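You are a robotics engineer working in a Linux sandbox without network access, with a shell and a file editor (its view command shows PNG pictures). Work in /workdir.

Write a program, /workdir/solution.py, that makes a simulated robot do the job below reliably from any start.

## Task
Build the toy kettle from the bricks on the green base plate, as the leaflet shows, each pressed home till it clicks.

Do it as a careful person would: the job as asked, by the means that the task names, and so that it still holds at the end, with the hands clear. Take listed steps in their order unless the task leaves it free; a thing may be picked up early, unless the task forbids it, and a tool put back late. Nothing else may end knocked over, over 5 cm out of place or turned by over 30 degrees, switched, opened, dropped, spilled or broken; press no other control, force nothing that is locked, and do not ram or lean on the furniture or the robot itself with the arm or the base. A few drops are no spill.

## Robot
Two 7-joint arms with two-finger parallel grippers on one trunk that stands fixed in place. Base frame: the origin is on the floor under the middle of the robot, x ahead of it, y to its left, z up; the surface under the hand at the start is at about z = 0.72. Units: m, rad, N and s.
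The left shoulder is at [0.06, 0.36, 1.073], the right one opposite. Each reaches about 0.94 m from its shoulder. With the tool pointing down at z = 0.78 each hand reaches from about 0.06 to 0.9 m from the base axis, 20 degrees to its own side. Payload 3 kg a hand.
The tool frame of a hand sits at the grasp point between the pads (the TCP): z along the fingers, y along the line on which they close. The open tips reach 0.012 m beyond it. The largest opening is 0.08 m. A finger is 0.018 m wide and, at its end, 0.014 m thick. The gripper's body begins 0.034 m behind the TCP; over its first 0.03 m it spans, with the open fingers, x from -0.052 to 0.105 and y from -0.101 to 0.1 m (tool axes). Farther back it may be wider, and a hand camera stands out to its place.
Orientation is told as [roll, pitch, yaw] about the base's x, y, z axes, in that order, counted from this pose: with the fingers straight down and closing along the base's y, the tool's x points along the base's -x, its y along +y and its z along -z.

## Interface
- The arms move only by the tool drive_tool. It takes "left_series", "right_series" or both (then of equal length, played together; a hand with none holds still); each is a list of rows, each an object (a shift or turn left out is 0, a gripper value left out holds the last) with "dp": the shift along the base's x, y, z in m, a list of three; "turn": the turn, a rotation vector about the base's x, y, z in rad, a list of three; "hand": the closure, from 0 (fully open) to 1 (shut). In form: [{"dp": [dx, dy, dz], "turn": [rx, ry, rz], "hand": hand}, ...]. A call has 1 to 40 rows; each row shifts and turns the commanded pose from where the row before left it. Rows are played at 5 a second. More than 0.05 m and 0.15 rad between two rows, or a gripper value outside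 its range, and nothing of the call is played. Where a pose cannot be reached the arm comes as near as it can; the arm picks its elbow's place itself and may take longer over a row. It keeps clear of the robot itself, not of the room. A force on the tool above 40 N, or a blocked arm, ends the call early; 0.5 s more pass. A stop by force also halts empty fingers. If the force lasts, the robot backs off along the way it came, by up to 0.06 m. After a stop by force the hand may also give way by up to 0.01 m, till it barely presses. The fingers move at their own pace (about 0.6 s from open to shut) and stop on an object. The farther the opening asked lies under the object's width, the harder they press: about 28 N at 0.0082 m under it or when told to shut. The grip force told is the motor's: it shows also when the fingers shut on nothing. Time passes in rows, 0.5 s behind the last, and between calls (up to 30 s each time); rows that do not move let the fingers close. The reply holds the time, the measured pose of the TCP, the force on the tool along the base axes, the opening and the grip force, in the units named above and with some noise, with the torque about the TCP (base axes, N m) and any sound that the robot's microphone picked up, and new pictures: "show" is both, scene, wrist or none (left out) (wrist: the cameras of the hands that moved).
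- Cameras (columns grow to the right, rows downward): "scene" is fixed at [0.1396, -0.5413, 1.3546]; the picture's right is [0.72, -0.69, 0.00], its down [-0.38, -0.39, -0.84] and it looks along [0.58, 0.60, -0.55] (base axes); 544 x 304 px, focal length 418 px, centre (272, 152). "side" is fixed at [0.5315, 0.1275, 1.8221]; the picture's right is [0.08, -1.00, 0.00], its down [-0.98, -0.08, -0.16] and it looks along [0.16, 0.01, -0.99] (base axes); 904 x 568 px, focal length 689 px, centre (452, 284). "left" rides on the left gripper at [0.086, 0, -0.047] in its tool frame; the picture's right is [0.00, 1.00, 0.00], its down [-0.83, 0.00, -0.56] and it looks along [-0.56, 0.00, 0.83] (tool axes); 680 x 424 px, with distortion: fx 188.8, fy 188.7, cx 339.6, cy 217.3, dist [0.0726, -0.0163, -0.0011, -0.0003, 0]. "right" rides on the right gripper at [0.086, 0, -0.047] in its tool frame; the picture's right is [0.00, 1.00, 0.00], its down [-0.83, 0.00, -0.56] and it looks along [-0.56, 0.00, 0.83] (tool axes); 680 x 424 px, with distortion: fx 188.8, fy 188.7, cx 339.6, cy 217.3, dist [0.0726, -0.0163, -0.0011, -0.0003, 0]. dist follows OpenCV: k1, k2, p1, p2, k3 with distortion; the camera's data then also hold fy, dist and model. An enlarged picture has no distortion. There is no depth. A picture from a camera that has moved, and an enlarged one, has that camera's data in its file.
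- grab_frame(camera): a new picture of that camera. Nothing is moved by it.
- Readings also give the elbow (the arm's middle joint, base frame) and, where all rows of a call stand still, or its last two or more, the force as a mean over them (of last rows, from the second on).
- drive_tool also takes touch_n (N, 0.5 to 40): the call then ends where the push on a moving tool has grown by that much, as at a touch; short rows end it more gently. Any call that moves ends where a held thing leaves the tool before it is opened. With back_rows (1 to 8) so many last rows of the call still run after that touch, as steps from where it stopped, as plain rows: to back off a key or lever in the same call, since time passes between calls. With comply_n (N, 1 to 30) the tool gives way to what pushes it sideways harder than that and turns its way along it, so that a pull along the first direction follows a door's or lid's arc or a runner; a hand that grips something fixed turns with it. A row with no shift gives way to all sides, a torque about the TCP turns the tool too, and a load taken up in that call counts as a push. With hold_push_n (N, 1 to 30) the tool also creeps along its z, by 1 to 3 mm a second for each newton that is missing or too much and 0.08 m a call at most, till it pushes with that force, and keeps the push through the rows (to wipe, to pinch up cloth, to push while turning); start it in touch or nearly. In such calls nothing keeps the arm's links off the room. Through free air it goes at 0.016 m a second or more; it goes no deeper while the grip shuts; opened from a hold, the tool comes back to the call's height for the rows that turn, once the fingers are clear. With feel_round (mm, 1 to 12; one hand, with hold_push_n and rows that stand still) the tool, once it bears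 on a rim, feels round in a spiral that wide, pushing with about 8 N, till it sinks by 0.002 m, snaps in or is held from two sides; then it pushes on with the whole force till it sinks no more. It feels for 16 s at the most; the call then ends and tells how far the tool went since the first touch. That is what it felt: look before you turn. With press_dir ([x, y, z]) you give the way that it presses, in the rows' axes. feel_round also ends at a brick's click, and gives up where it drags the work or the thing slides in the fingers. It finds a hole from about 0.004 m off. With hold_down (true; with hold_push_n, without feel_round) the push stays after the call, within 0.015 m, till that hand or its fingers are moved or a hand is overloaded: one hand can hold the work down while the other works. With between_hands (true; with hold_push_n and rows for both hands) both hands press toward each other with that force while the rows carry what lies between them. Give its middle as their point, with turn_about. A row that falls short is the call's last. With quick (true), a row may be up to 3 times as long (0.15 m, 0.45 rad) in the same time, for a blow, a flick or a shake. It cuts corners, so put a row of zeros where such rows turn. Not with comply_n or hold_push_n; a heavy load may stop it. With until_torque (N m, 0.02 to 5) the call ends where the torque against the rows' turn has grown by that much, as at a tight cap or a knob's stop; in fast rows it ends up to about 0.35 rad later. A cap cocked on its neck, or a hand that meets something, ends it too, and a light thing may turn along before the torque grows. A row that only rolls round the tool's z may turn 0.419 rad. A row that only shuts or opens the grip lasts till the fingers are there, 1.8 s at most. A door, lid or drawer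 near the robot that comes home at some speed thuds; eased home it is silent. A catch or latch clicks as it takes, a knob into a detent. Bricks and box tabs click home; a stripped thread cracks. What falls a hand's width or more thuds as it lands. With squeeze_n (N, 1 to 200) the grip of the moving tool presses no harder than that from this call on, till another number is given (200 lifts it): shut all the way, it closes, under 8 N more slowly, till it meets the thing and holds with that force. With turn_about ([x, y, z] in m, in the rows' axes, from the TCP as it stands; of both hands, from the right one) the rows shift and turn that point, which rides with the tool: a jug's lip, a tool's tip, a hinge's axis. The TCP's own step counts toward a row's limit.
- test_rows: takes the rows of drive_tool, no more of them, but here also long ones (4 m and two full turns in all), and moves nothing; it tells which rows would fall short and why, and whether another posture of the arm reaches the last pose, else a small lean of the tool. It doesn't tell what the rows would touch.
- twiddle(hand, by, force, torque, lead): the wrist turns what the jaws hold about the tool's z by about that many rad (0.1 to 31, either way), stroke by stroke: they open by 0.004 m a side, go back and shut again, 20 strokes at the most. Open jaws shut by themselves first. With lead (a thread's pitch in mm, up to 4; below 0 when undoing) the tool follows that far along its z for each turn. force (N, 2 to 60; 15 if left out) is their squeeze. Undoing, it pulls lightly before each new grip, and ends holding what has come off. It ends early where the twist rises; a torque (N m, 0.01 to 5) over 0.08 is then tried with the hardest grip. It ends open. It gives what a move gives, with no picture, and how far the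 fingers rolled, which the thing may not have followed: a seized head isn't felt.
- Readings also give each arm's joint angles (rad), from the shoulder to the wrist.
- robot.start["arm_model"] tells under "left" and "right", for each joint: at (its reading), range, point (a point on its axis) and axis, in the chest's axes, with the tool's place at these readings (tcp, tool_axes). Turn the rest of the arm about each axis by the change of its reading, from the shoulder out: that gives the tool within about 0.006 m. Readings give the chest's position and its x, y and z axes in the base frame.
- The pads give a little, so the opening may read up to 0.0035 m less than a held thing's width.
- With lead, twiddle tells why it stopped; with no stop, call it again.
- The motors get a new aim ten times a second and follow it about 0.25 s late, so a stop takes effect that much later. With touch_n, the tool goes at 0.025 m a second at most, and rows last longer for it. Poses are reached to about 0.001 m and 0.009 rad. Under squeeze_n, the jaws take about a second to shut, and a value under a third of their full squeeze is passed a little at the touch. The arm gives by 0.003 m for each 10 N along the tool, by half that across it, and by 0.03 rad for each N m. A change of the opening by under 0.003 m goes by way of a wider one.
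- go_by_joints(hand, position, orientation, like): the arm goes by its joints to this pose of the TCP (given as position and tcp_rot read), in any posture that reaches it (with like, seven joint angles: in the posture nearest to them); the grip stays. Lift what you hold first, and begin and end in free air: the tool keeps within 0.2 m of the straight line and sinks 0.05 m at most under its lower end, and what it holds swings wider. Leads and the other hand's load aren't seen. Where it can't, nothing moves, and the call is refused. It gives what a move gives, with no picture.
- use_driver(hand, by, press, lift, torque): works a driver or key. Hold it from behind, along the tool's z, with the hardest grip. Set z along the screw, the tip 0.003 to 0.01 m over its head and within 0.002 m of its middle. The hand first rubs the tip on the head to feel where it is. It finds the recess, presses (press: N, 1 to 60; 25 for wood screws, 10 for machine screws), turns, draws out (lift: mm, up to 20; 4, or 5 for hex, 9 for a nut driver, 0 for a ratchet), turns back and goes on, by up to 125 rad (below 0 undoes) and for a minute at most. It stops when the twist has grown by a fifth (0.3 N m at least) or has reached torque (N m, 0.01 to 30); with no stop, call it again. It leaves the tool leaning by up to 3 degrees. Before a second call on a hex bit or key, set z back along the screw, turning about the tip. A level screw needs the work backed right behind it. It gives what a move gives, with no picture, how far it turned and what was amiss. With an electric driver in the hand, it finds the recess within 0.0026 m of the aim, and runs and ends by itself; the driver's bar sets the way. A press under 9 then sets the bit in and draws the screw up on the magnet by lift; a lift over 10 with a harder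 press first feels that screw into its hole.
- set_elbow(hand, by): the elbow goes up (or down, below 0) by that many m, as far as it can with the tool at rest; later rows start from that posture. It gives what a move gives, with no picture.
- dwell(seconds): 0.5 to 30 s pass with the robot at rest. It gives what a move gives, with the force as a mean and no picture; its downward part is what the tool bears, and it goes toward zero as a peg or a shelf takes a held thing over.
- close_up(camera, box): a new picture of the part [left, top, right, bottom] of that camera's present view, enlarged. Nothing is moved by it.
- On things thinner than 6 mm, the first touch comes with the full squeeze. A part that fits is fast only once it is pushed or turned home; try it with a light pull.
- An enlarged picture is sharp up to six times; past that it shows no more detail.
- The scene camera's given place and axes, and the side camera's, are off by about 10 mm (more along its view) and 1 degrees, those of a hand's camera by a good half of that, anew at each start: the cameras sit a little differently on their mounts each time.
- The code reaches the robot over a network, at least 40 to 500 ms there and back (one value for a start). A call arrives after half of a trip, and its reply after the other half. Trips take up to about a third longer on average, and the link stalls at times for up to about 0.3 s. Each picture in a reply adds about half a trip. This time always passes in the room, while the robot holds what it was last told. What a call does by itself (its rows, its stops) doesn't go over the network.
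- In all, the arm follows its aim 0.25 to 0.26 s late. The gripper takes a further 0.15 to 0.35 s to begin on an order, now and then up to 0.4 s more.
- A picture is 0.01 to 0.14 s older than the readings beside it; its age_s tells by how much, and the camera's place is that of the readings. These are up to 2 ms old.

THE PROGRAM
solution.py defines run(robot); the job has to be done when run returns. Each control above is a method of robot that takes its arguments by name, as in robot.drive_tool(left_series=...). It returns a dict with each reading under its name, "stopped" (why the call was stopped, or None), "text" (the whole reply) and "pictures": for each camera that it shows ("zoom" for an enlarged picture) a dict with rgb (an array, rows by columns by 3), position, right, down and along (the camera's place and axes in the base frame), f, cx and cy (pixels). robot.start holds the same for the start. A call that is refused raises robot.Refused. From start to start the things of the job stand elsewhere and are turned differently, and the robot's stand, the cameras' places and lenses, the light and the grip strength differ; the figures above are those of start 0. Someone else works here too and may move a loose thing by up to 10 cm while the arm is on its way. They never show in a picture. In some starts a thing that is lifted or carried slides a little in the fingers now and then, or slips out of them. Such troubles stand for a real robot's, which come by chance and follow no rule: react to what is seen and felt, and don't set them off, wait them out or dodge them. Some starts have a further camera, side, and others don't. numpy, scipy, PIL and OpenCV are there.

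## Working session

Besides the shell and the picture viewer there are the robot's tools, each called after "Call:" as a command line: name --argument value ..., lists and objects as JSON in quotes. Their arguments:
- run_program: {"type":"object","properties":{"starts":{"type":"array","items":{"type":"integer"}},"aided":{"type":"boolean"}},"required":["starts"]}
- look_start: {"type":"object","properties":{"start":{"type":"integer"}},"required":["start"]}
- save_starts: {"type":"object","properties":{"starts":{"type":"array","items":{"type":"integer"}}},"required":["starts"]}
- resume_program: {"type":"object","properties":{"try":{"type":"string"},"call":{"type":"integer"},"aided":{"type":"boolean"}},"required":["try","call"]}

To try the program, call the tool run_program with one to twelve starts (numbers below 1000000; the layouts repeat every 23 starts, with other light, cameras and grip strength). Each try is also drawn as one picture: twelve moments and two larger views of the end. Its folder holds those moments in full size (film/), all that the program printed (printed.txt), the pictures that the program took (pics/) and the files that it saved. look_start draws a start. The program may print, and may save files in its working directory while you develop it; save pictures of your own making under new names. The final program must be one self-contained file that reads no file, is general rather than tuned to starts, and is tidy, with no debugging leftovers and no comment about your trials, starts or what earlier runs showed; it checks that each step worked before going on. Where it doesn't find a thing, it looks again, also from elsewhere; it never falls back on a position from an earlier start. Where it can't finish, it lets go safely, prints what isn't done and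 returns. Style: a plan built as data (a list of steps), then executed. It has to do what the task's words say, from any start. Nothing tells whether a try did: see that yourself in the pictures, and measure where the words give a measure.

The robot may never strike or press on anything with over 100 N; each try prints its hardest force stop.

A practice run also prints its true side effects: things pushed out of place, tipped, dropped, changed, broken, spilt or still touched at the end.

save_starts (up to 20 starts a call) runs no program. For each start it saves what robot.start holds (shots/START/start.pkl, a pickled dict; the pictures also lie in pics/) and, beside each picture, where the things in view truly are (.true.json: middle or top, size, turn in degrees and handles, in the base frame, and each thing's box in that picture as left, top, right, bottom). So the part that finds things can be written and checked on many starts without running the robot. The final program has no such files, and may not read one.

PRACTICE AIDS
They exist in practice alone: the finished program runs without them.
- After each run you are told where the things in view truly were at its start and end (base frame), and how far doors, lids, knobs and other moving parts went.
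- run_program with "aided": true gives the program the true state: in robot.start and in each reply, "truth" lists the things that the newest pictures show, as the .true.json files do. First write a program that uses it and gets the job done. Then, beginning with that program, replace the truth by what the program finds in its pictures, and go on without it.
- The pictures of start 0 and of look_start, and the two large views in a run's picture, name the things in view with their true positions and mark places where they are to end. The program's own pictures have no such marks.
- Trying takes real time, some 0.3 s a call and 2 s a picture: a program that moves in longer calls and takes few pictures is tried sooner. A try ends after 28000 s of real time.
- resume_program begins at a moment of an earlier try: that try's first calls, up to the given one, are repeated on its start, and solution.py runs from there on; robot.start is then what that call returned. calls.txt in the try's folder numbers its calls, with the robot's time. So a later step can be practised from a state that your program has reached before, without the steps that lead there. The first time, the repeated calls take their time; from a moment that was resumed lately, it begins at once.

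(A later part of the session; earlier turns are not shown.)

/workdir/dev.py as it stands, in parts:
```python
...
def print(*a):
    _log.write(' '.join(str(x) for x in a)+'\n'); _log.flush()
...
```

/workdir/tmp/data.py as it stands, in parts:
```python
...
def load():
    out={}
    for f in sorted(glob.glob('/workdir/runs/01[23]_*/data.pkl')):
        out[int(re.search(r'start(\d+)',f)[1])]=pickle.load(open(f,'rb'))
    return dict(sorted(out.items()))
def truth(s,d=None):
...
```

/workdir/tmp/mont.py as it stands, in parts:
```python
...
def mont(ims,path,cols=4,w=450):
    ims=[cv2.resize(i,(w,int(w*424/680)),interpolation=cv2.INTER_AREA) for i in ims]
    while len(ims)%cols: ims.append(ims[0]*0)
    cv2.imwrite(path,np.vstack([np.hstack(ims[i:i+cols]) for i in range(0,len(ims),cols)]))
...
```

View /workdir/tmp/g.png

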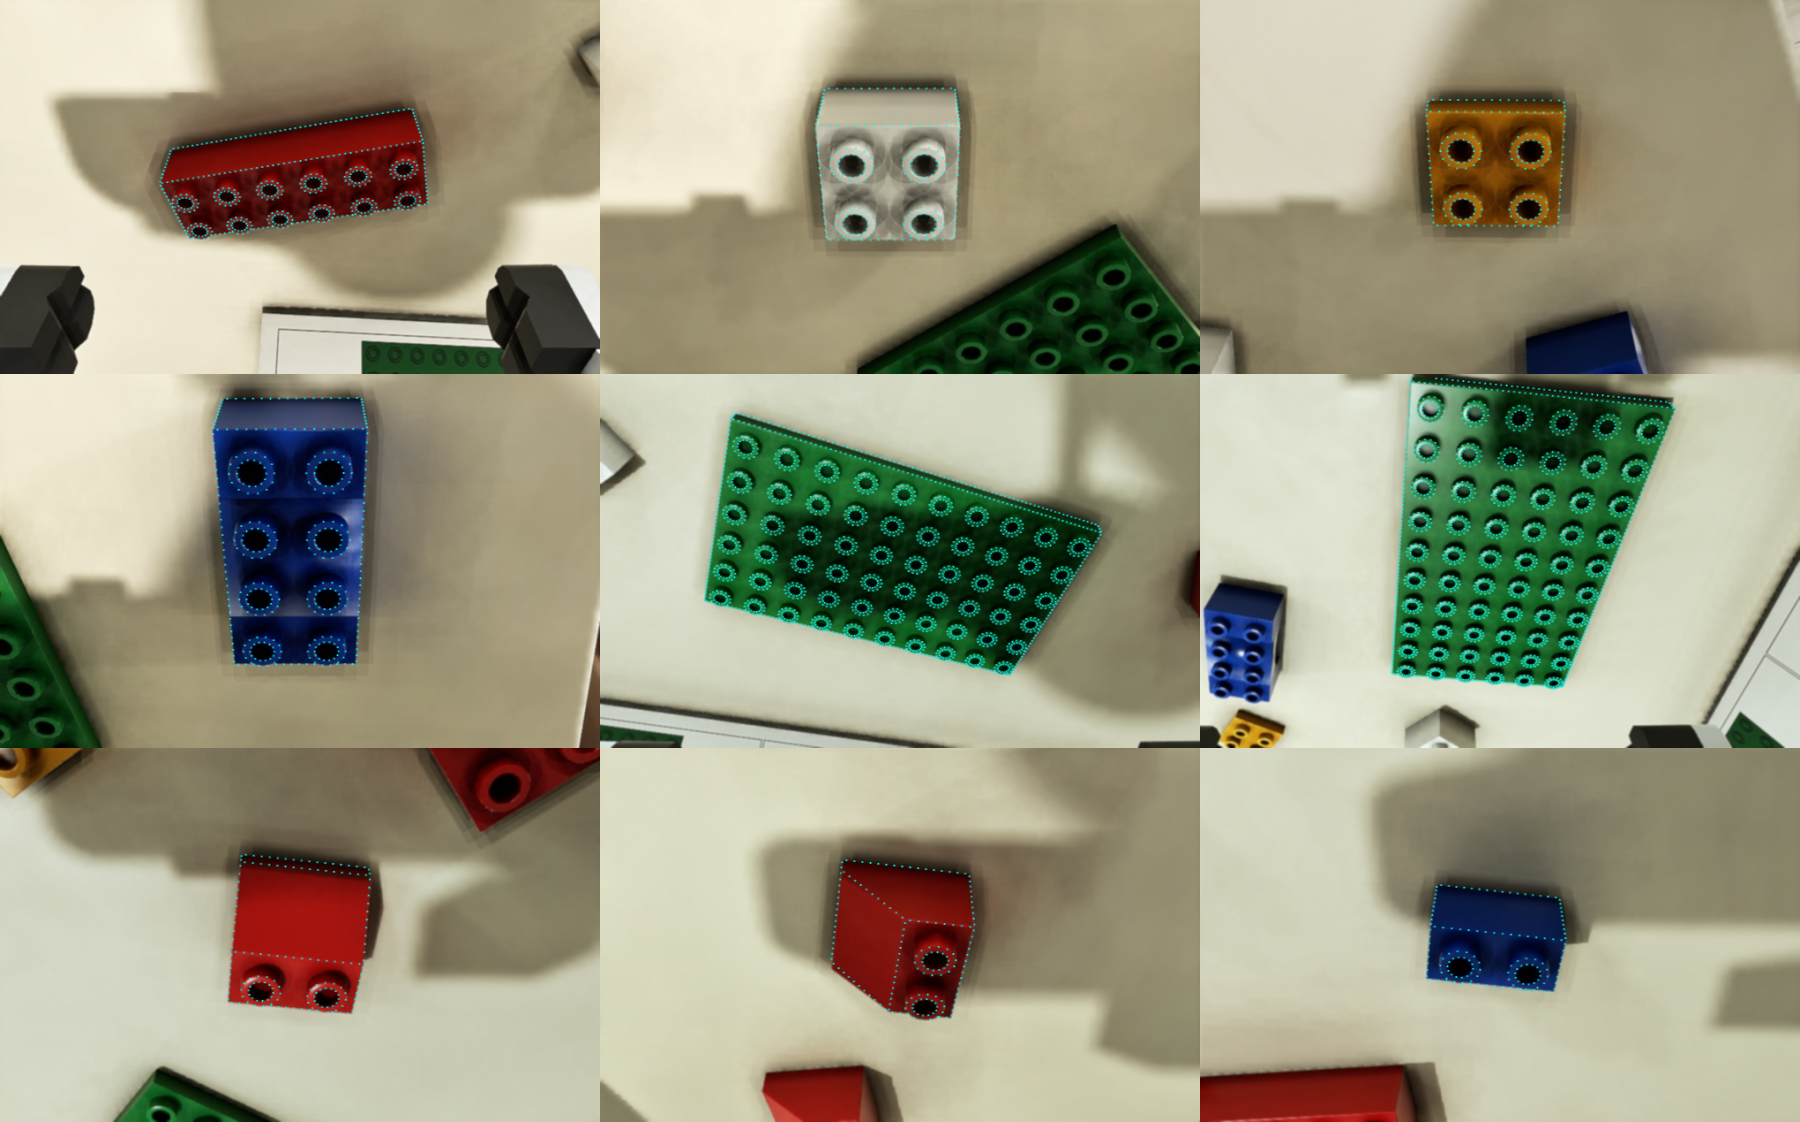

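```bash
cd /workdir && ls && wc -l src/* && cat src/a_head.py src/b_shapes.py
```

```text
all.txt
collect.py
dev.py
exp.py
last.sh
pics
runs
shots
solution.py
src
start0
tmp
   14 src/a_head.py
  154 src/b_shapes.py
  197 src/c_vision.py
  365 total
"""Build the toy kettle of the leaflet on the green base plate.

The hand cameras find the parts by fitting their known shapes to the pictures. Parts
that the building hand cannot take as they lie are first laid within its reach. Each
part is then set on its studs, felt into them and pressed until it clicks.
"""
from dataclasses import dataclass, field, replace
from itertools import product

import cv2
import numpy as np
from scipy.optimize import least_squares
from scipy.spatial.transform import Rotation

# ---------------------------------------------------------------------------- geometry

UP = np.array([0.0, 0.0, 1.0])


def rot(vector):
    return Rotation.from_rotvec(vector).as_matrix()


def rotvec(matrix):
    return Rotation.from_matrix(matrix).as_rotvec()


def rot_z(angle):
    c, s = np.cos(angle), np.sin(angle)
    return np.array([[c, -s, 0.0], [s, c, 0.0], [0.0, 0.0, 1.0]])


def frame(position=(0, 0, 0), axes=None):
    pose = np.eye(4)
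    pose[:3, 3] = position
    if axes is not None:
        pose[:3, :3] = axes
    return pose


def inverse(pose):
    return frame(-pose[:3, :3].T @ pose[:3, 3], pose[:3, :3].T)


def apply(pose, points):
    return np.asarray(points) @ pose[:3, :3].T + pose[:3, 3]


def shifted(pose, shift):
    return frame(pose[:3, 3] + shift, pose[:3, :3])


def heading(pose):
    return np.arctan2(pose[1, 0], pose[0, 0])


def wrap(angle):
    return (angle + np.pi) % (2 * np.pi) - np.pi


def unit(vector):
    return vector / np.maximum(np.linalg.norm(vector, axis=-1, keepdims=True), 1e-12)


def ramp(value, low, high):
    return np.clip((value - low) / (high - low), 0.0, 1.0)


# ---------------------------------------------------------------------------- the parts

PITCH = 0.016
BRICK_HEIGHT = 0.0192
PLATE_HEIGHT = 0.0064
STUD_HEIGHT = 0.0042
STUD_RADIUS = 0.0047
HOLE_RADIUS = 0.0030
SIDE_PLAY = 0.0001
TOE_HEIGHT = 0.004
ARCH_HEIGHT = 0.013

BODY, RIM, HOLE = range(3)


class Shape:
    """A prism with studs. Its origin is the middle of its underside, x is its length."""

    def __init__(self, name, colour, length, width, height, sloped=False, arched=False):
        self.name, self.colour, self.height, self.sloped = name, colour, height, sloped
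        self.half = a, b = length * PITCH / 2 - SIDE_PLAY, width * PITCH / 2 - SIDE_PLAY
        self.symmetry = 1 if sloped else 4 if length == width else 2
        columns = (np.arange(length) - (length - 1) / 2) * PITCH
        rows = (np.arange(width) - (width - 1) / 2) * PITCH
        self.studs = np.array(list(product(columns[:1] if sloped else columns, rows)))
        top = [(a, TOE_HEIGHT), (0, height)] if sloped else [(a, height)]
        profile = np.array([(x, 0, z) for x, z in [(-a, 0), (a, 0), *top, (-a, height)]])
        following = np.roll(profile, -1, axis=0)
        across = np.array([0.0, 1.0, 0.0])
        outward = unit(np.cross(across, following - profile))
        self.normals = np.vstack([outward, across, -across])
        self.offsets = np.r_[np.sum(outward * profile, axis=1), b, b]
        self.corners = np.vstack([profile + b * across, profile - b * across])
        self.box = np.array([[-a, -b, 0], [a, b, height + STUD_HEIGHT]])

        samples = []
        for i, (start, end) in enumerate(zip(profile, following)):
            lines = [(start - b * across, start + b * across, outward[i - 1])]
            lines += [(start + s * b * across, end + s * b * across, s * across) for s in (1, -1)]
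            for p, q, other in lines:
                count = max(2, round(np.linalg.norm(q - p) / 0.002))
                for point in p + np.outer((np.arange(count) + 0.5) / count, q - p):
                    if not (arched and abs(point[0]) < PITCH and point[2] < ARCH_HEIGHT):
                        samples.append((point, unit(q - p), outward[i], other, BODY))
        angles = (np.arange(14) + 0.5) * 2 * np.pi / 14
        spokes = np.c_[np.cos(angles), np.sin(angles), 0 * angles]
        tops = np.c_[self.studs, np.full(len(self.studs), height + STUD_HEIGHT)]
        for top, spoke in product(tops, spokes):
            samples.append((top + STUD_RADIUS * spoke, np.cross(UP, spoke), UP, spoke, RIM))
            samples.append((top + HOLE_RADIUS * spoke, np.cross(UP, spoke), UP, spoke, HOLE))
        self.points, self.tangents, self.faces, self.flanks, self.types = map(np.array, zip(*samples))
        self.hull = np.vstack([self.corners, self.points[self.types == RIM]])

    def hides(self, points, eye):
        """Which of the points (in this shape's frame) it hides from the eye."""
        rays = eye - points
        slack = self.offsets - 0.0003 - points @ self.normals.T
        rate = rays @ self.normals.T
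        cross = slack / np.where(np.abs(rate) < 1e-12, 1e-12, rate)
        enter = np.where(rate < -1e-12, cross, 0.0).max(axis=1)
        leave = np.where(rate >= -1e-12, cross, 1.0).min(axis=1)
        hidden = np.maximum(enter, 0.0) < leave
        top = self.height + STUD_HEIGHT - 0.0003
        low = np.flatnonzero(~hidden & (points[:, 2] < top) & (rays[:, 2] > 1e-6))
        start, ray = points[low], rays[low]
        first = np.maximum(0.0, (self.height - start[:, 2]) / ray[:, 2])[:, None]
        last = ((top - start[:, 2]) / ray[:, 2])[:, None]
        to_stud = self.studs[None] - start[:, None, :2]
        flat = ray[:, None, :2]
        along = np.clip(np.sum(to_stud * flat, axis=2) / (np.sum(flat ** 2, axis=2) + 1e-12), first, last)
        hidden[low] = (np.linalg.norm(to_stud - along[..., None] * flat, axis=2) < STUD_RADIUS).any(axis=1)
        return hidden


BASE = Shape("green base plate", "green", 10, 6, PLATE_HEIGHT)
RED_SIX = Shape("red two-by-six brick", "red", 6, 2, BRICK_HEIGHT)
RED_EIGHT = Shape("red two-by-eight brick", "red", 8, 2, BRICK_HEIGHT)
WHITE = Shape("white two-by-two brick", "white", 2, 2, BRICK_HEIGHT)
SLOPE = Shape("red sloped brick", "red", 2, 2, BRICK_HEIGHT, sloped=True)
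YELLOW = Shape("yellow two-by-two plate", "yellow", 2, 2, PLATE_HEIGHT)
POST = Shape("blue one-by-two brick", "blue", 1, 2, BRICK_HEIGHT)
ARCH = Shape("blue arch brick", "blue", 4, 2, BRICK_HEIGHT, arched=True)
SHAPES = (BASE, RED_SIX, RED_EIGHT, WHITE, SLOPE, YELLOW, POST, ARCH)


@dataclass(eq=False)
class Part:
    shape: Shape
    pose: np.ndarray
    quality: float = 0.0

    @property
    def centre(self):
        return apply(self.pose, self.shape.box.mean(axis=0))

    @property
    def upright(self):
        return self.pose[2, 2] > 0.98
```

```bash
cd /workdir && cat src/c_vision.py && cat tmp/vis.py tmp/data.py tmp/mont.py dev.py
```

```text
# ---------------------------------------------------------------------------- seeing

HUES = {"red": (0, 16), "yellow": (39, 17), "green": (135, 40), "blue": (225, 28)}


class View:
    """An undistorted picture with its camera and the maps that the fits read."""

    def __init__(self, picture, correction=np.eye(4), occluders=()):
        axes = np.column_stack([picture[key] for key in ("right", "down", "along")])
        self.given = frame(picture["position"], Rotation.from_matrix(axes).as_matrix())
        self.pose = self.given @ correction
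        self.focal, self.middle = picture["f"], np.array([picture["cx"], picture["cy"]]) - 0.5
        self.occluders = occluders
        rgb = cv2.GaussianBlur(picture["rgb"].astype(np.float32), (0, 0), 0.7)
        self.size = np.array(rgb.shape[1::-1])
        coarse = rgb[::4, ::4].reshape(-1, 3)
        pale = (coarse.min(axis=1) > 0.6 * coarse.max(axis=1)) & (coarse.max(axis=1) < 250)
        tint = np.median(coarse[pale] / (coarse[pale].mean(axis=1, keepdims=True) + 1), axis=0) \
            if pale.sum() > 200 else np.ones(3)
        self.rgb = rgb
        hue, saturation, value = cv2.split(cv2.cvtColor((rgb / tint).astype(np.float32), cv2.COLOR_RGB2HSV))
        saturation = saturation * value / (value + 6)
        self.colours = {}
        for colour, (middle, width) in HUES.items():
            off = np.abs((hue - middle + 180) % 360 - 180)
            least = 0.30 if colour == "yellow" else 0.18
            self.colours[colour] = ((1 - ramp(off, width, width + 6))
                                    * ramp(saturation, least, least + 0.25)).astype(np.float32)
        self.colours["white"] = np.clip(1 - sum(self.colours.values()), 0, 1)

    @property
    def eye(self):
        return self.pose[:3, 3]

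    def project(self, points):
        local = apply(inverse(self.pose), points)
        return self.focal * local[..., :2] / np.maximum(local[..., 2:], 1e-3) + self.middle

    def rays(self, pixels):
        flat = (np.asarray(pixels, float) - self.middle) / self.focal
        return np.concatenate([flat, np.ones_like(flat[..., :1])], axis=-1) @ self.pose[:3, :3].T

    def on_level(self, pixels, height):
        rays = self.rays(pixels)
        return self.eye + rays * ((height - self.eye[2]) / np.minimum(rays[..., 2:], -1e-3))

    def scale(self, point):
        """Pixels to the metre at a point."""
        return self.focal / max(apply(inverse(self.pose), point)[2], 1e-3)

    def contains(self, pixels, margin=2):
        return np.all((pixels >= margin) & (pixels < self.size - 1 - margin), axis=-1)

    def sample(self, image, pixels):
        pixels = np.ascontiguousarray(pixels, dtype=np.float32)
        return cv2.remap(image, pixels, None, cv2.INTER_LINEAR, borderMode=cv2.BORDER_REPLICATE)

    def silhouette(self, points, grow=0):
        mask = np.zeros(self.size[::-1], np.uint8)
        hull = cv2.convexHull(np.clip(self.project(points) * 8, -1e5, 1e5).round().astype(np.int32))
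        cv2.fillConvexPoly(mask, hull, 1, shift=3)
        if grow:
            cv2.polylines(mask, [hull], True, 1, 2 * grow + 1, shift=3)
        return mask.astype(bool)

    def behind_gripper(self, points):
        hidden = np.zeros(len(points), bool)
        for pose, half in self.occluders:
            start = apply(inverse(pose), points)
            ray = apply(inverse(pose), self.eye) - start
            ray = np.where(np.abs(ray) < 1e-9, 1e-9, ray)
            near, far = (-half - start) / ray, (half - start) / ray
            enter, leave = np.minimum(near, far).max(axis=1), np.maximum(near, far).min(axis=1)
            hidden |= (enter < leave) & (leave > 0) & (enter < 1)
        return hidden


@dataclass
class Edges:
    """Visible edge samples of some parts, in the frame of the first of them."""
    points: np.ndarray
    tangents: np.ndarray
    outward: np.ndarray
    types: np.ndarray
    outline: np.ndarray
    colours: np.ndarray

    def __getitem__(self, chosen):
        return Edges(*(values[chosen] for values in vars(self).values()))

    def project(self, view, pose):
        """Their pixels, and unit normals that point away from the part or the hole."""
        points = apply(pose, self.points)
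        pixels = view.project(points)
        along = unit(view.project(points + 1e-4 * self.tangents @ pose[:3, :3].T) - pixels)
        away = view.project(points + 1e-4 * self.outward @ pose[:3, :3].T) - pixels
        normals = np.c_[-along[:, 1], along[:, 0]]
        return pixels, normals * np.where(np.sum(normals * away, axis=1) < 0, -1, 1)[:, None]


def visible_edges(view, parts, others=()):
    found = []
    for part in parts:
        shape = part.shape
        sight = unit(apply(inverse(part.pose), view.eye) - shape.points)
        face, flank = np.sum(sight * shape.faces, axis=1), np.sum(sight * shape.flanks, axis=1)
        body = shape.types == BODY
        points = apply(part.pose, shape.points)
        seen = np.where(body, np.maximum(face, flank), face) > 0.1
        seen &= view.contains(view.project(points), 4) & ~view.behind_gripper(points)
        for other in (*parts, *others):
            to_other = inverse(other.pose)
            seen[seen] = ~other.shape.hides(apply(to_other, points[seen]), apply(to_other, view.eye))
        outward = np.where(body[:, None], shape.faces + shape.flanks, shape.flanks)
        local = inverse(parts[0].pose) @ part.pose
        found.append((apply(local, shape.points[seen]), shape.tangents[seen] @ local[:3, :3].T,
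                      outward[seen] @ local[:3, :3].T, shape.types[seen],
                      (body & (np.minimum(face, flank) < 0))[seen], np.full(seen.sum(), shape.colour)))
    return Edges(*(np.concatenate(column) for column in zip(*found)))


def edge_strengths(view, edges, pixels, normals, steps):
    """How much the picture looks like each sample's kind of edge, at steps along its normal."""
    places = pixels[:, None] + normals[:, None] * steps[None, :, None]
    half = normals[:, None] * 0.8
    inner, outer = view.sample(view.rgb, places - half), view.sample(view.rgb, places + half)
    level = (inner + outer).max(axis=2).mean(axis=1, keepdims=True) / 2 + 25
    strength = np.linalg.norm(outer - inner, axis=2) / level
    holes = edges.types == HOLE
    strength[holes] *= ((outer - inner)[holes].sum(axis=2) > 0)
    for colour in set(edges.colours[edges.outline]) - {"white"}:
        own = edges.outline & (edges.colours == colour)
        inside = view.sample(view.colours[colour], places[own] - 2.5 * half[own])
        outside = view.sample(view.colours[colour], places[own] + 2.5 * half[own])
        strength[own] *= 0.15 + 1.85 * np.clip(inside - outside, 0, 1)
    return strength


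def match_edges(view, edges, pose, reach):
    """For each sample: its pixel, its normal, the offset of the edge found and a weight."""
    pixels, normals = edges.project(view, pose)
    steps = np.linspace(-reach - 1, reach + 1, 2 * int(np.ceil((reach + 1) * 1.5)) + 1)
    strength = edge_strengths(view, edges, pixels, normals, steps)
    inner = strength[:, 1:-1]
    peaks = (inner >= strength[:, :-2]) & (inner > strength[:, 2:])
    merit = np.where(peaks, inner * np.exp(-0.5 * (steps[1:-1] / (0.7 * reach)) ** 2), 0)
    best, row = merit.argmax(axis=1) + 1, np.arange(len(pixels))
    before, peak, after = (strength[row, best + i] for i in (-1, 0, 1))
    between = np.clip(0.5 * (before - after) / np.minimum(before - 2 * peak + after, -1e-6), -0.5, 0.5)
    offsets = steps[best] + between * (steps[1] - steps[0])
    weights = ramp(peak, 0.03, 0.2) * (merit.max(axis=1) > 0) * view.contains(pixels, 3)
    return pixels, normals, offsets, weights


ON_TABLE = np.array([1, 1, 0, 0, 0, 1]) * 1.0
ANY_WAY = np.ones(6)


def fit(view, parts, others=(), freedom=ON_TABLE, axes=np.eye(3), reach=0.003):
    """Move a rigid group of parts until its edges lie on the picture's.

    freedom holds the expected shifts and turns along and about the given axes. Returns
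    the first part in its new pose; its quality is the share of edges that were found.
    """
    first = parts[0]
    pose, total = first.pose, np.zeros(6)
    scale = view.scale(first.centre)
    basis = np.kron(np.eye(2), axes) * freedom
    edges, weights = None, np.zeros(1)
    for turn, share in enumerate((1, 1, 0.7, 0.7, 0.5, 0.35, 0.25, 0.25)):
        if turn % 3 == 0:
            carried = pose @ inverse(first.pose)
            edges = visible_edges(view, [replace(p, pose=carried @ p.pose) for p in parts], others)
            if len(edges.points) < 20:
                return replace(first, quality=0.0)
        span = max(reach * scale * share, 2.0)
        _, normals, offsets, weights = match_edges(view, edges, pose, span)
        points = apply(pose, edges.points)
        local = apply(inverse(view.pose), points)
        pull = np.c_[normals, -np.sum(normals * local[:, :2], axis=1) / local[:, 2]]
        pull = (pull * view.focal / local[:, 2:]) @ view.pose[:3, :3].T
        pivot = apply(pose, first.shape.box.mean(axis=0))
        jacobian = np.c_[pull, np.cross(points - pivot, pull)] @ basis
        step = np.zeros(6)
        for _ in range(3):
            trust = weights / (1 + ((offsets - jacobian @ step) / max(0.3 * span, 0.6)) ** 2) / 10
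            step = np.linalg.solve(jacobian.T @ (trust[:, None] * jacobian) + np.eye(6),
                                   jacobian.T @ (trust * offsets) - total)
        total += step
        twist = basis @ step
        pose = frame(pivot + twist[:3], rot(twist[3:])) @ frame(-pivot) @ pose
    tolerance = max(0.0004 * scale, 0.9)
    _, _, offsets, weights = match_edges(view, edges, pose, 2.5 * tolerance)
    return replace(first, pose=pose, quality=float(np.mean(weights * (np.abs(offsets) < tolerance))))


import sys; sys.path.insert(0,'/workdir/tmp')
from data import *; from mont import mont
import glob,time
np.set_printoptions(suppress=True,linewidth=200,precision=2)
for f in sorted(glob.glob('/workdir/src/*.py')): exec(compile(open(f).read(),f,'exec'))
def shape_of(n):
    for k,s in (('base',BASE),('six',RED_SIX),('eight',RED_EIGHT),('white',WHITE),('slope',SLOPE),('yellow',YELLOW),('one-by',POST),('arch',ARCH)):
        if k in n: return s
def true_part(t):
    s=shape_of(t['name'])
    return Part(s,frame([*t['centre'][:2],t['foot_top_z'][0]],rot_z(np.radians(t['yaw']+(90 if s is POST else 0)))))
def draw(view,parts,others=(),z=1,crop=None):
    im=cv2.resize(np.clip(view.rgb[:,:,::-1],0,255).astype(np.uint8),None,fx=z,fy=z,interpolation=cv2.INTER_CUBIC)
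    for p in parts:
        e=visible_edges(view,[p],[q for q in list(parts)+list(others) if q is not p])
        for u in view.project(apply(p.pose,e.points)):
            cv2.circle(im,tuple(((u+.5)*z*8-4).astype(int).tolist()),6 if z>1 else 3,(255,255,0),-1,cv2.LINE_AA,3)
    return im
import pickle,glob,re,numpy as np
def load():
    out={}
    for f in sorted(glob.glob('/workdir/runs/01[23]_*/data.pkl')):
        out[int(re.search(r'start(\d+)',f)[1])]=pickle.load(open(f,'rb'))
    return dict(sorted(out.items()))
def truth(s,d=None):
    import json
    th={}
    for f in glob.glob(f'/workdir/shots/{s%23}/pics/*.true.json'):
        for t in json.load(open(f))['things']: th[(t['name'],tuple(t['centre']))]=t
    for x in d or []:
        for t in x['truth'] or []:
            if 'leaflet' in t['name']: th[(t['name'],tuple(t['centre']))]=t
    return list(th.values())
import pickle,sys,cv2,numpy as np
def mont(ims,path,cols=4,w=450):
    ims=[cv2.resize(i,(w,int(w*424/680)),interpolation=cv2.INTER_AREA) for i in ims]
    while len(ims)%cols: ims.append(ims[0]*0)
    cv2.imwrite(path,np.vstack([np.hstack(ims[i:i+cols]) for i in range(0,len(ims),cols)]))
if __name__=='__main__':
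    d=pickle.load(open(sys.argv[1]+'/data.pkl','rb'))
    mont([x['pic']['rgb'][:,:,::-1] for x in d],'tmp/g.png',4,420)
import numpy as np, cv2, pickle, time
from scipy.spatial.transform import Rotation as Ro
_log=open('log.txt','w')
def print(*a):
    _log.write(' '.join(str(x) for x in a)+'\n'); _log.flush()
R0=np.diag([-1.,1,-1])
def rot(v): return Ro.from_rotvec(v).as_matrix()
def rz(a): return rot([0,0,a])
def ry(a): return rot([0,a,0])
def rx(a): return rot([a,0,0])
D=np.radians
class B:
    def __init__(s,robot):
        s.r=robot; s.last=robot.start; s.cmd={h:s.pose(h) for h in ('left','right')}
    def pose(s,h):
        return np.array(s.last[h+'_position']), Ro.from_euler('xyz',s.last[h+'_tcp_rot']).as_matrix()@R0
    def rows(s,h,p,R=None,v=0.04,w=0.14,hand=None,turn=None):
        p0,Ra=s.cmd[h]
        if turn is None: turn=np.zeros(3) if R is None else Ro.from_matrix(R@Ra.T).as_rotvec()
        turn=np.array(turn,float)
        dp=np.array(p)-p0
        n=max(1,int(np.ceil(max(np.linalg.norm(dp)/v,np.linalg.norm(turn)/w))))
        row={'dp':(dp/n).tolist(),'turn':(turn/n).tolist()}
        if hand is not None: row['hand']=hand
        return [dict(row) for _ in range(n)]
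    def drive(s,h,rows,**k):
        s.last=s.r.drive_tool(**{h+'_series':rows},**k)
        p,R=s.cmd[h]
        for r in rows: p=p+r.get('dp',[0,0,0]); R=rot(r.get('turn',[0,0,0]))@R
        s.cmd[h]=s.pose(h) if s.last['stopped'] or 'hold_push_n' in k else (p,R)
        return s.last
    def rep(s,n,h):
        r=s.last; print(n,r['t'],s.pose(h)[0],r[h+'_tcp_rot'],r[h+'_force'],r[h+'_ft_torque'],[x[:70] for x in s.extra(r)])
    def see(s):
        s.truth=s.r.grab_frame(camera='side')['truth']; return s.truth
    def go(s,h,p,R=None,v=0.04,hand=None,turn=None,**k):
        r=s.drive(h,s.rows(h,p,R,v,hand=hand,turn=turn),**k)
        q,Q=s.pose(h)
        print('go',h,np.round(p,4),'err mm',np.round((q-p)*1e3,1),'rot',None if R is None else np.round(Ro.from_matrix(Q@R.T).as_rotvec(),3),'F',r[h+'_force'],s.extra(r))
        return r
    def grip(s,h,c,n=1,**k):
        r=s.drive(h,[{'hand':c}]*n,**k); print('grip',r[h+'_opening'],r[h+'_grasp_force'],r[h+'_force'],s.extra(r)); return r
    def extra(s,r):
        return [l for l in r['text'].split('\n') if not l.startswith(('t:','left_','right_','chest')) and 'joints allow' not in l]
    def zoom(s,cam,box,name):
        p=s.r.close_up(camera=cam,box=[int(b) for b in box])['pictures']['zoom']
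        cv2.imwrite(name+'.png',p['rgb'][:,:,::-1]); s.keep(name,p); return p
    def frame(s,cam,name):
        r=s.r.grab_frame(camera=cam); p=r['pictures'][cam]; s.truth=r.get('truth')
        cv2.imwrite(name+'.png',p['rgb'][:,:,::-1]); s.keep(name,p); return p
    def keep(s,name,p):
        pickle.dump(dict(pic=p,last={k:v for k,v in s.last.items() if k!='pictures'},truth=getattr(s,'truth',None)),open(name+'.pkl','wb'))
def proj(p,X):
    d=np.array(X)-p['position']; z=d@p['along']
    return np.array([p['cx']+p['f']*(d@p['right'])/z,p['cy']+p['f']*(d@p['down'])/z])

def T(tr,name,i=0): return [t for t in tr if name in t['name']][i]
def look(b,h,X,half,name):
    p,R=b.pose(h)
    c=R.T@(np.array(X)-p)-[0.086,0,-0.047]
    x,y,z=c[1],c@[-.827,0,-.562],c@[-.562,0,.827]
    u,v=339.6+189*x/z,217.3+189*y/z
    w=189*half/z
    return b.zoom(h,[max(0,u-w),max(0,v-w*.624),min(680,u+w),min(424,v+w*.624)],name)

def short(t): return (t['name'][:22],t['centre'],t['yaw'],t['tilt'],t['foot_top_z'])
def pick(b,h,c,yaw,z,name=None,op=0.42):
    R=rz(D(yaw))@R0
    b.go(h,[c[0],c[1],0.84],R,hand=op)
    if name: look(b,h,[c[0],c[1],0.73],0.08,name+'_hover')
    b.go(h,[c[0],c[1],z],R,v=0.025)
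    b.grip(h,1.0,2)
    b.go(h,[c[0],c[1],0.86],R,v=0.025)
def down(b,h,c,yaw,z):
    R=rz(D(yaw))@R0
    b.go(h,[c[0],c[1],0.86],R); b.go(h,[c[0],c[1],z],R,v=0.025); b.grip(h,0.42,2); b.go(h,[c[0],c[1],0.86],R)
```

```bash
cd /workdir && cat collect.py && head -c 3500 all.txt && ls runs && ls start0/pics
```

```text
def run(robot):
    b=B(robot); tr=robot.start['truth']; out=[]
    SH={'left':np.array([0.06,0.36]),'right':np.array([0.06,-0.36])}
    def clamp(h,P,r=0.76):
        P=np.array(P,float); d=P[:2]-SH[h]; n=np.linalg.norm(d)
        if n>r: P[:2]=SH[h]+d*r/n
        return P
    def keep(name,h,p,truth=None): out.append(dict(name=name,hand=h,pic=p,pos=b.last[h+'_position'],rpy=b.last[h+'_tcp_rot'],opening=b.last[h+'_opening'],q=b.last[h+'_joint angles'],truth=truth))
    def zoom(name,h,box):
        r=robot.close_up(camera=h,box=[int(v) for v in box]); keep(name,h,r['pictures']['zoom'],r.get('truth'))
    def aim(name,h,X,half):
        p,R=b.pose(h)
        c=R.T@(np.array(X)-p)-[0.086,0,-0.047]
        x,y,z=c[1],c@[-.827,0,-.562],c@[-.562,0,.827]
        u,v=339.6+189*x/z,217.3+189*y/z
        w=189*half/z
        u=np.clip(u,w,680-w); v=np.clip(v,w*.624,424-w*.624)
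        zoom(name,h,[u-w,v-w*.624,u+w,v+w*.624])
    yaws={'left':0.,'right':0.}
    def go(h,P,yaw,pitch=0,roll=0):
        R=rz(D(yaw))@ry(D(pitch))@rx(D(roll))@R0
        if abs(yaw-yaws[h])>150:
            b.go(h,(b.cmd[h][0]+P)/2,rz(D((yaw+yaws[h])/2))@R0)
        yaws[h]=yaw
        b.go(h,P,R)
        for _ in range(3):
            p,Q=b.pose(h)
            if np.linalg.norm(p-P)<0.002 and np.linalg.norm(Q-R)<0.012: break
            b.go(h,P,R)
    go('left',[0.68,0.30,0.98],0); go('right',[0.68,-0.12,0.98],0)
    for h in SH:
        r=robot.grab_frame(camera=h); keep('raw',h,r['pictures'][h],r['truth'])
        zoom('survey',h,[140,30,540,280])
    go('right',[0.68,-0.08,0.96],0,-30); go('left',[0.68,0.22,0.96],0,-30)
    for h in SH: zoom('leaf',h,[100,40,580,340])
    pl=T(tr,'base plate'); c=np.array(pl['centre'])
    go('left',[0.55,0.36,0.98],0)
    go('right',clamp('right',[c[0]-0.06,c[1]-0.06,0.90],0.74),40); aim('cal','right',c,0.15)
    def near(h,names):
        for i,t in enumerate(tr):
            if not any(n in t['name'] for n in names) or 'leaflet' in t['name']: continue
            X=np.array(t['centre'])
            if (X[1]>0.12)!=(h=='left'): continue
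            d=X[:2]-SH[h]
            if np.linalg.norm(d)>0.77: yaw=np.degrees(np.arctan2(d[1],d[0]))
            else:
                yaw=t['yaw']%180-(180 if h=='left' else 0)
                if 'one-by' in t['name']: yaw+=90
            go(h,clamp(h,[X[0],X[1],0.82]),yaw); aim('near:'+t['name'],h,X,0.12 if 'six' in t['name'] or 'eight' in t['name'] else 0.075)
    near('right',['brick','building'])
    go('right',[0.5,-0.3,0.98],0)
    for yaw,hh,pitch,roll in ((20,0.15,0,0),(-40,0.17,20,0),(-90,0.13,0,0),(-130,0.15,0,0),(-70,0.17,-15,-20)):
        R=rz(D(yaw))@ry(D(pitch))@rx(D(roll))@R0
        a=R@[-.562,0,.827]; off=R@[0.086,0,-0.047]
        t=(hh+off[2])/-a[2]
        P=c-off-a*t; 
        go('left',clamp('left',P,0.74),yaw,pitch,roll); aim('cal','left',c,0.14)
    near('left',['brick','building'])
    pickle.dump(out,open('data.pkl','wb'))
== 0 ['scene', 'right', 'left', 'side'] [0.4529, 0.272, 0.9659] [0.6256, -0.1075, 0.9642] [0.0, 0.0, 1.073] 12
     green base plate [0.742, 0.093, 0.725] [0.16, 0.096, 0.011] -98.0 0
     red two-by-six brick [0.798, -0.287, 0.732] [0.096, 0.032, 0.023] -96.0 0
     red two-by-eight brick [0.769, 0.264, 0.732] [0.128, 0.032, 0.023] -79.0 0
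     white two-by-two brick [0.856, -0.145, 0.732] [0.032, 0.032, 0.023] 112.0 0
     red two-by-two sloped brick [0.778, 0.471, 0.732] [0.032, 0.032, 0.023] -94.0 0
     red two-by-two sloped brick [0.855, 0.261, 0.732] [0.032, 0.032, 0.023] 124.0 0
     red two-by-two sloped brick [0.848, 0.336, 0.732] [0.032, 0.032, 0.023] -83.0 0
     yellow two-by-two building plate [0.792, -0.166, 0.725] [0.032, 0.032, 0.011] -67.0 0
     blue one-by-two brick [0.633, 0.334, 0.732] [0.032, 0.016, 0.023] 84.0 0
     blue one-by-two brick [0.614, 0.421, 0.732] [0.032, 0.016, 0.023] 73.0 0
     blue two-by-four arch brick [0.763, -0.081, 0.732] [0.064, 0.032, 0.023] -54.0 0
     yellow two-by-two building plate [0.679, 0.292, 0.725] [0.032, 0.032, 0.011] 86.0 0
== 1 ['scene', 'right', 'left', 'side'] [0.4514, 0.2889, 1.0469] [0.483, -0.0461, 1.0075] [-0.0, 0.0, 1.0729] 12
     green base plate [0.748, 0.081, 0.725] [0.16, 0.096, 0.011] -125.0 0
     red two-by-six brick [0.658, -0.236, 0.732] [0.096, 0.032, 0.023] -56.0 0
     red two-by-eight brick [0.743, 0.408, 0.732] [0.128, 0.032, 0.023] -101.0 0
     white two-by-two brick [0.744, -0.071, 0.732] [0.032, 0.032, 0.023] 106.0 0
     red two-by-two sloped brick [0.914, 0.39, 0.732] [0.032, 0.032, 0.023] -57.0 0
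     red two-by-two sloped brick [0.814, 0.231, 0.732] [0.032, 0.032, 0.023] 122.0 0
     red two-by-two sloped brick [0.824, 0.397, 0.732] [0.032, 0.032, 0.023] -103.0 0
     yellow two-by-two building plate [0.708, -0.135, 0.725] [0.032, 0.032, 0.011] -85.0 0
     blue one-by-two brick [0.642, 0.373, 0.732] [0.032, 0.016, 0.023] 97.0 0
     blue one-by-two brick [0.687, 0.464, 0.732] [0.032, 0.016, 0.023] 80.0 0
     blue two-by-four arch brick [0.89, -0.079, 0.732] [0.064, 0.032, 0.023] -78.0 0
     yellow two-by-two building plate [0.666, 0.275, 0.725] [0.032, 0.032, 0.011] 90.0 0
== 2 ['scene', 'right', 'left', 'side'] [0.4497, 0.2983, 1.0283] [0.6377, -0.1393, 1.0312] [-0.0001, 0.0002, 1.0731] 12
     green base plate [0.786, 0.051, 0.725] [0.16, 0.096, 0.011] -89.0 0
     red two-by-six brick [0.845, -0.194, 0.732] [0.096, 0.032, 0.023] -66.0 0
     red two-by-eight brick [0.755, 0.314, 0.732] [0.128, 0.032, 0.023] -108.0 0
     white two-by-two brick [0.773, -0.087, 0.732] [0.032, 0.032, 0.023] 52.0 0
     red two-by-two sloped brick [0.938, 0.323, 0.732] [0.032, 0.032, 0.023] -77.0 0
     red two-by-two sloped brick [0.739, 0.201, 0.732] [0.032, 0.032, 0.023] 119.0 0
     red two-by-two sloped brick [0.855, 0.34, 0.732] [0.032, 0.032, 0.023] -92.0 0
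     yellow two-by-two building plate [0.654, -0.105, 0.725] [0.032, 0.032, 0.011] -118.0 0
     blue one-by-two brick [0.72, 0.428, 0.732] [0.032, 0.016, 0.023] 60.0 0
     blue one-by-two brick [0.644, 0.35, 0.732] [0.032, 0.016, 0.023] 120.0 0
     blue two-by-four arch brick [0.663, -0.013, 0.732] [0.064, 0.032, 0.023] -97.0 0
     yellow two-by-two building plate [0.659, 0.212, 0.725] [0.032, 0.032, 0.011] 68.0 0
== 3 ['scene', 'right', 'left', 'side'] [0.4723, 0.3823, 0.9583] [0.5191, -0.1399, 0.9967] [0.0001, -0.0001, 1.0731] 12
     green base plate [0.784, 0.062, 0.725] [0.16, 0.096, 0.011] -003_start2
004_start2
005_start20
006_start0
007_start0
008_start0
009_start9
010_start9
011_start9
012_start1
012_start4
012_start5
013_start0
013_start11
013_start12
013_start13
013_start15
013_start19
013_start2
013_start20
013_start22
013_start3
013_start6
013_start8
000_left.json
000_left.png
000_right.json
000_right.png
000_scene.json
000_scene.png
000_side.json
000_side.png
```

View /workdir/start0/pics/000_side.png

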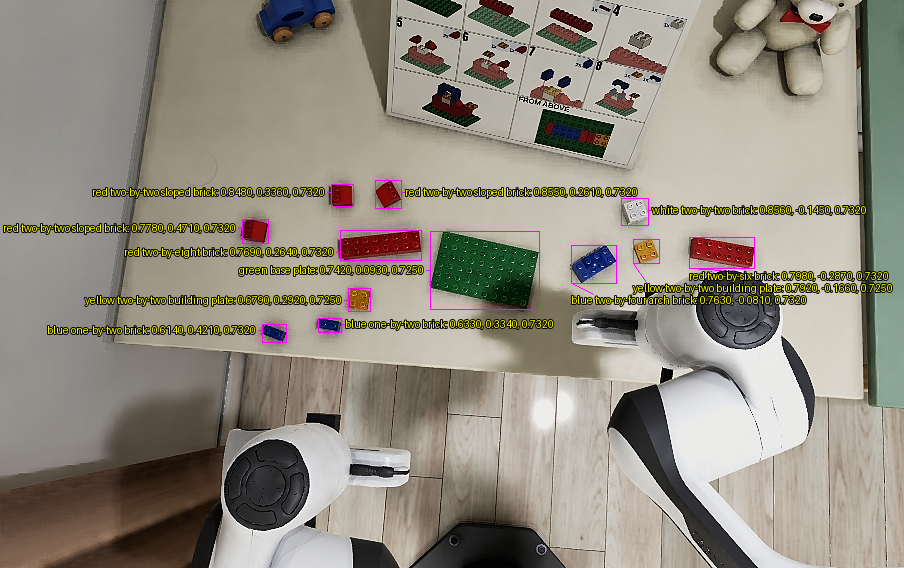

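```bash
cd /workdir && cat > tmp/t1.py <<'E'
exec(open('/workdir/tmp/vis.py').read())
D=load()
ims=[]
for s in (0,2,19):
    for x in D[s]:
        if x['name'] in('survey',): ims.append(x['pic']['rgb'][:,:,::-1])
mont(ims,'tmp/g.png',2,680)
print([ (x['name'][:25],x['hand']) for x in D[0]])
print([t for t in truth(0,D[0]) if 'leaf' in t['name']])
E
python tmp/t1.py
```

```text
[('raw', 'left'), ('survey', 'left'), ('raw', 'right'), ('survey', 'right'), ('leaf', 'left'), ('leaf', 'right'), ('cal', 'right'), ('near:red two-by-six brick', 'right'), ('near:white two-by-two bri', 'right'), ('near:yellow two-by-two bu', 'right'), ('near:blue two-by-four arc', 'right'), ('cal', 'left'), ('cal', 'left'), ('cal', 'left'), ('cal', 'left'), ('cal', 'left'), ('near:red two-by-eight bri', 'left'), ('near:red two-by-two slope', 'left'), ('near:red two-by-two slope', 'left'), ('near:red two-by-two slope', 'left'), ('near:blue one-by-two bric', 'left'), ('near:blue one-by-two bric', 'left'), ('near:yellow two-by-two bu', 'left')]
[{'name': 'toy kettle leaflet', 'centre': [1.057, 0.054, 0.853], 'size': [0.42, 0.193, 0.265], 'yaw': -99.0, 'tilt': 0, 'foot_top_z': [0.72, 0.985]}]
```

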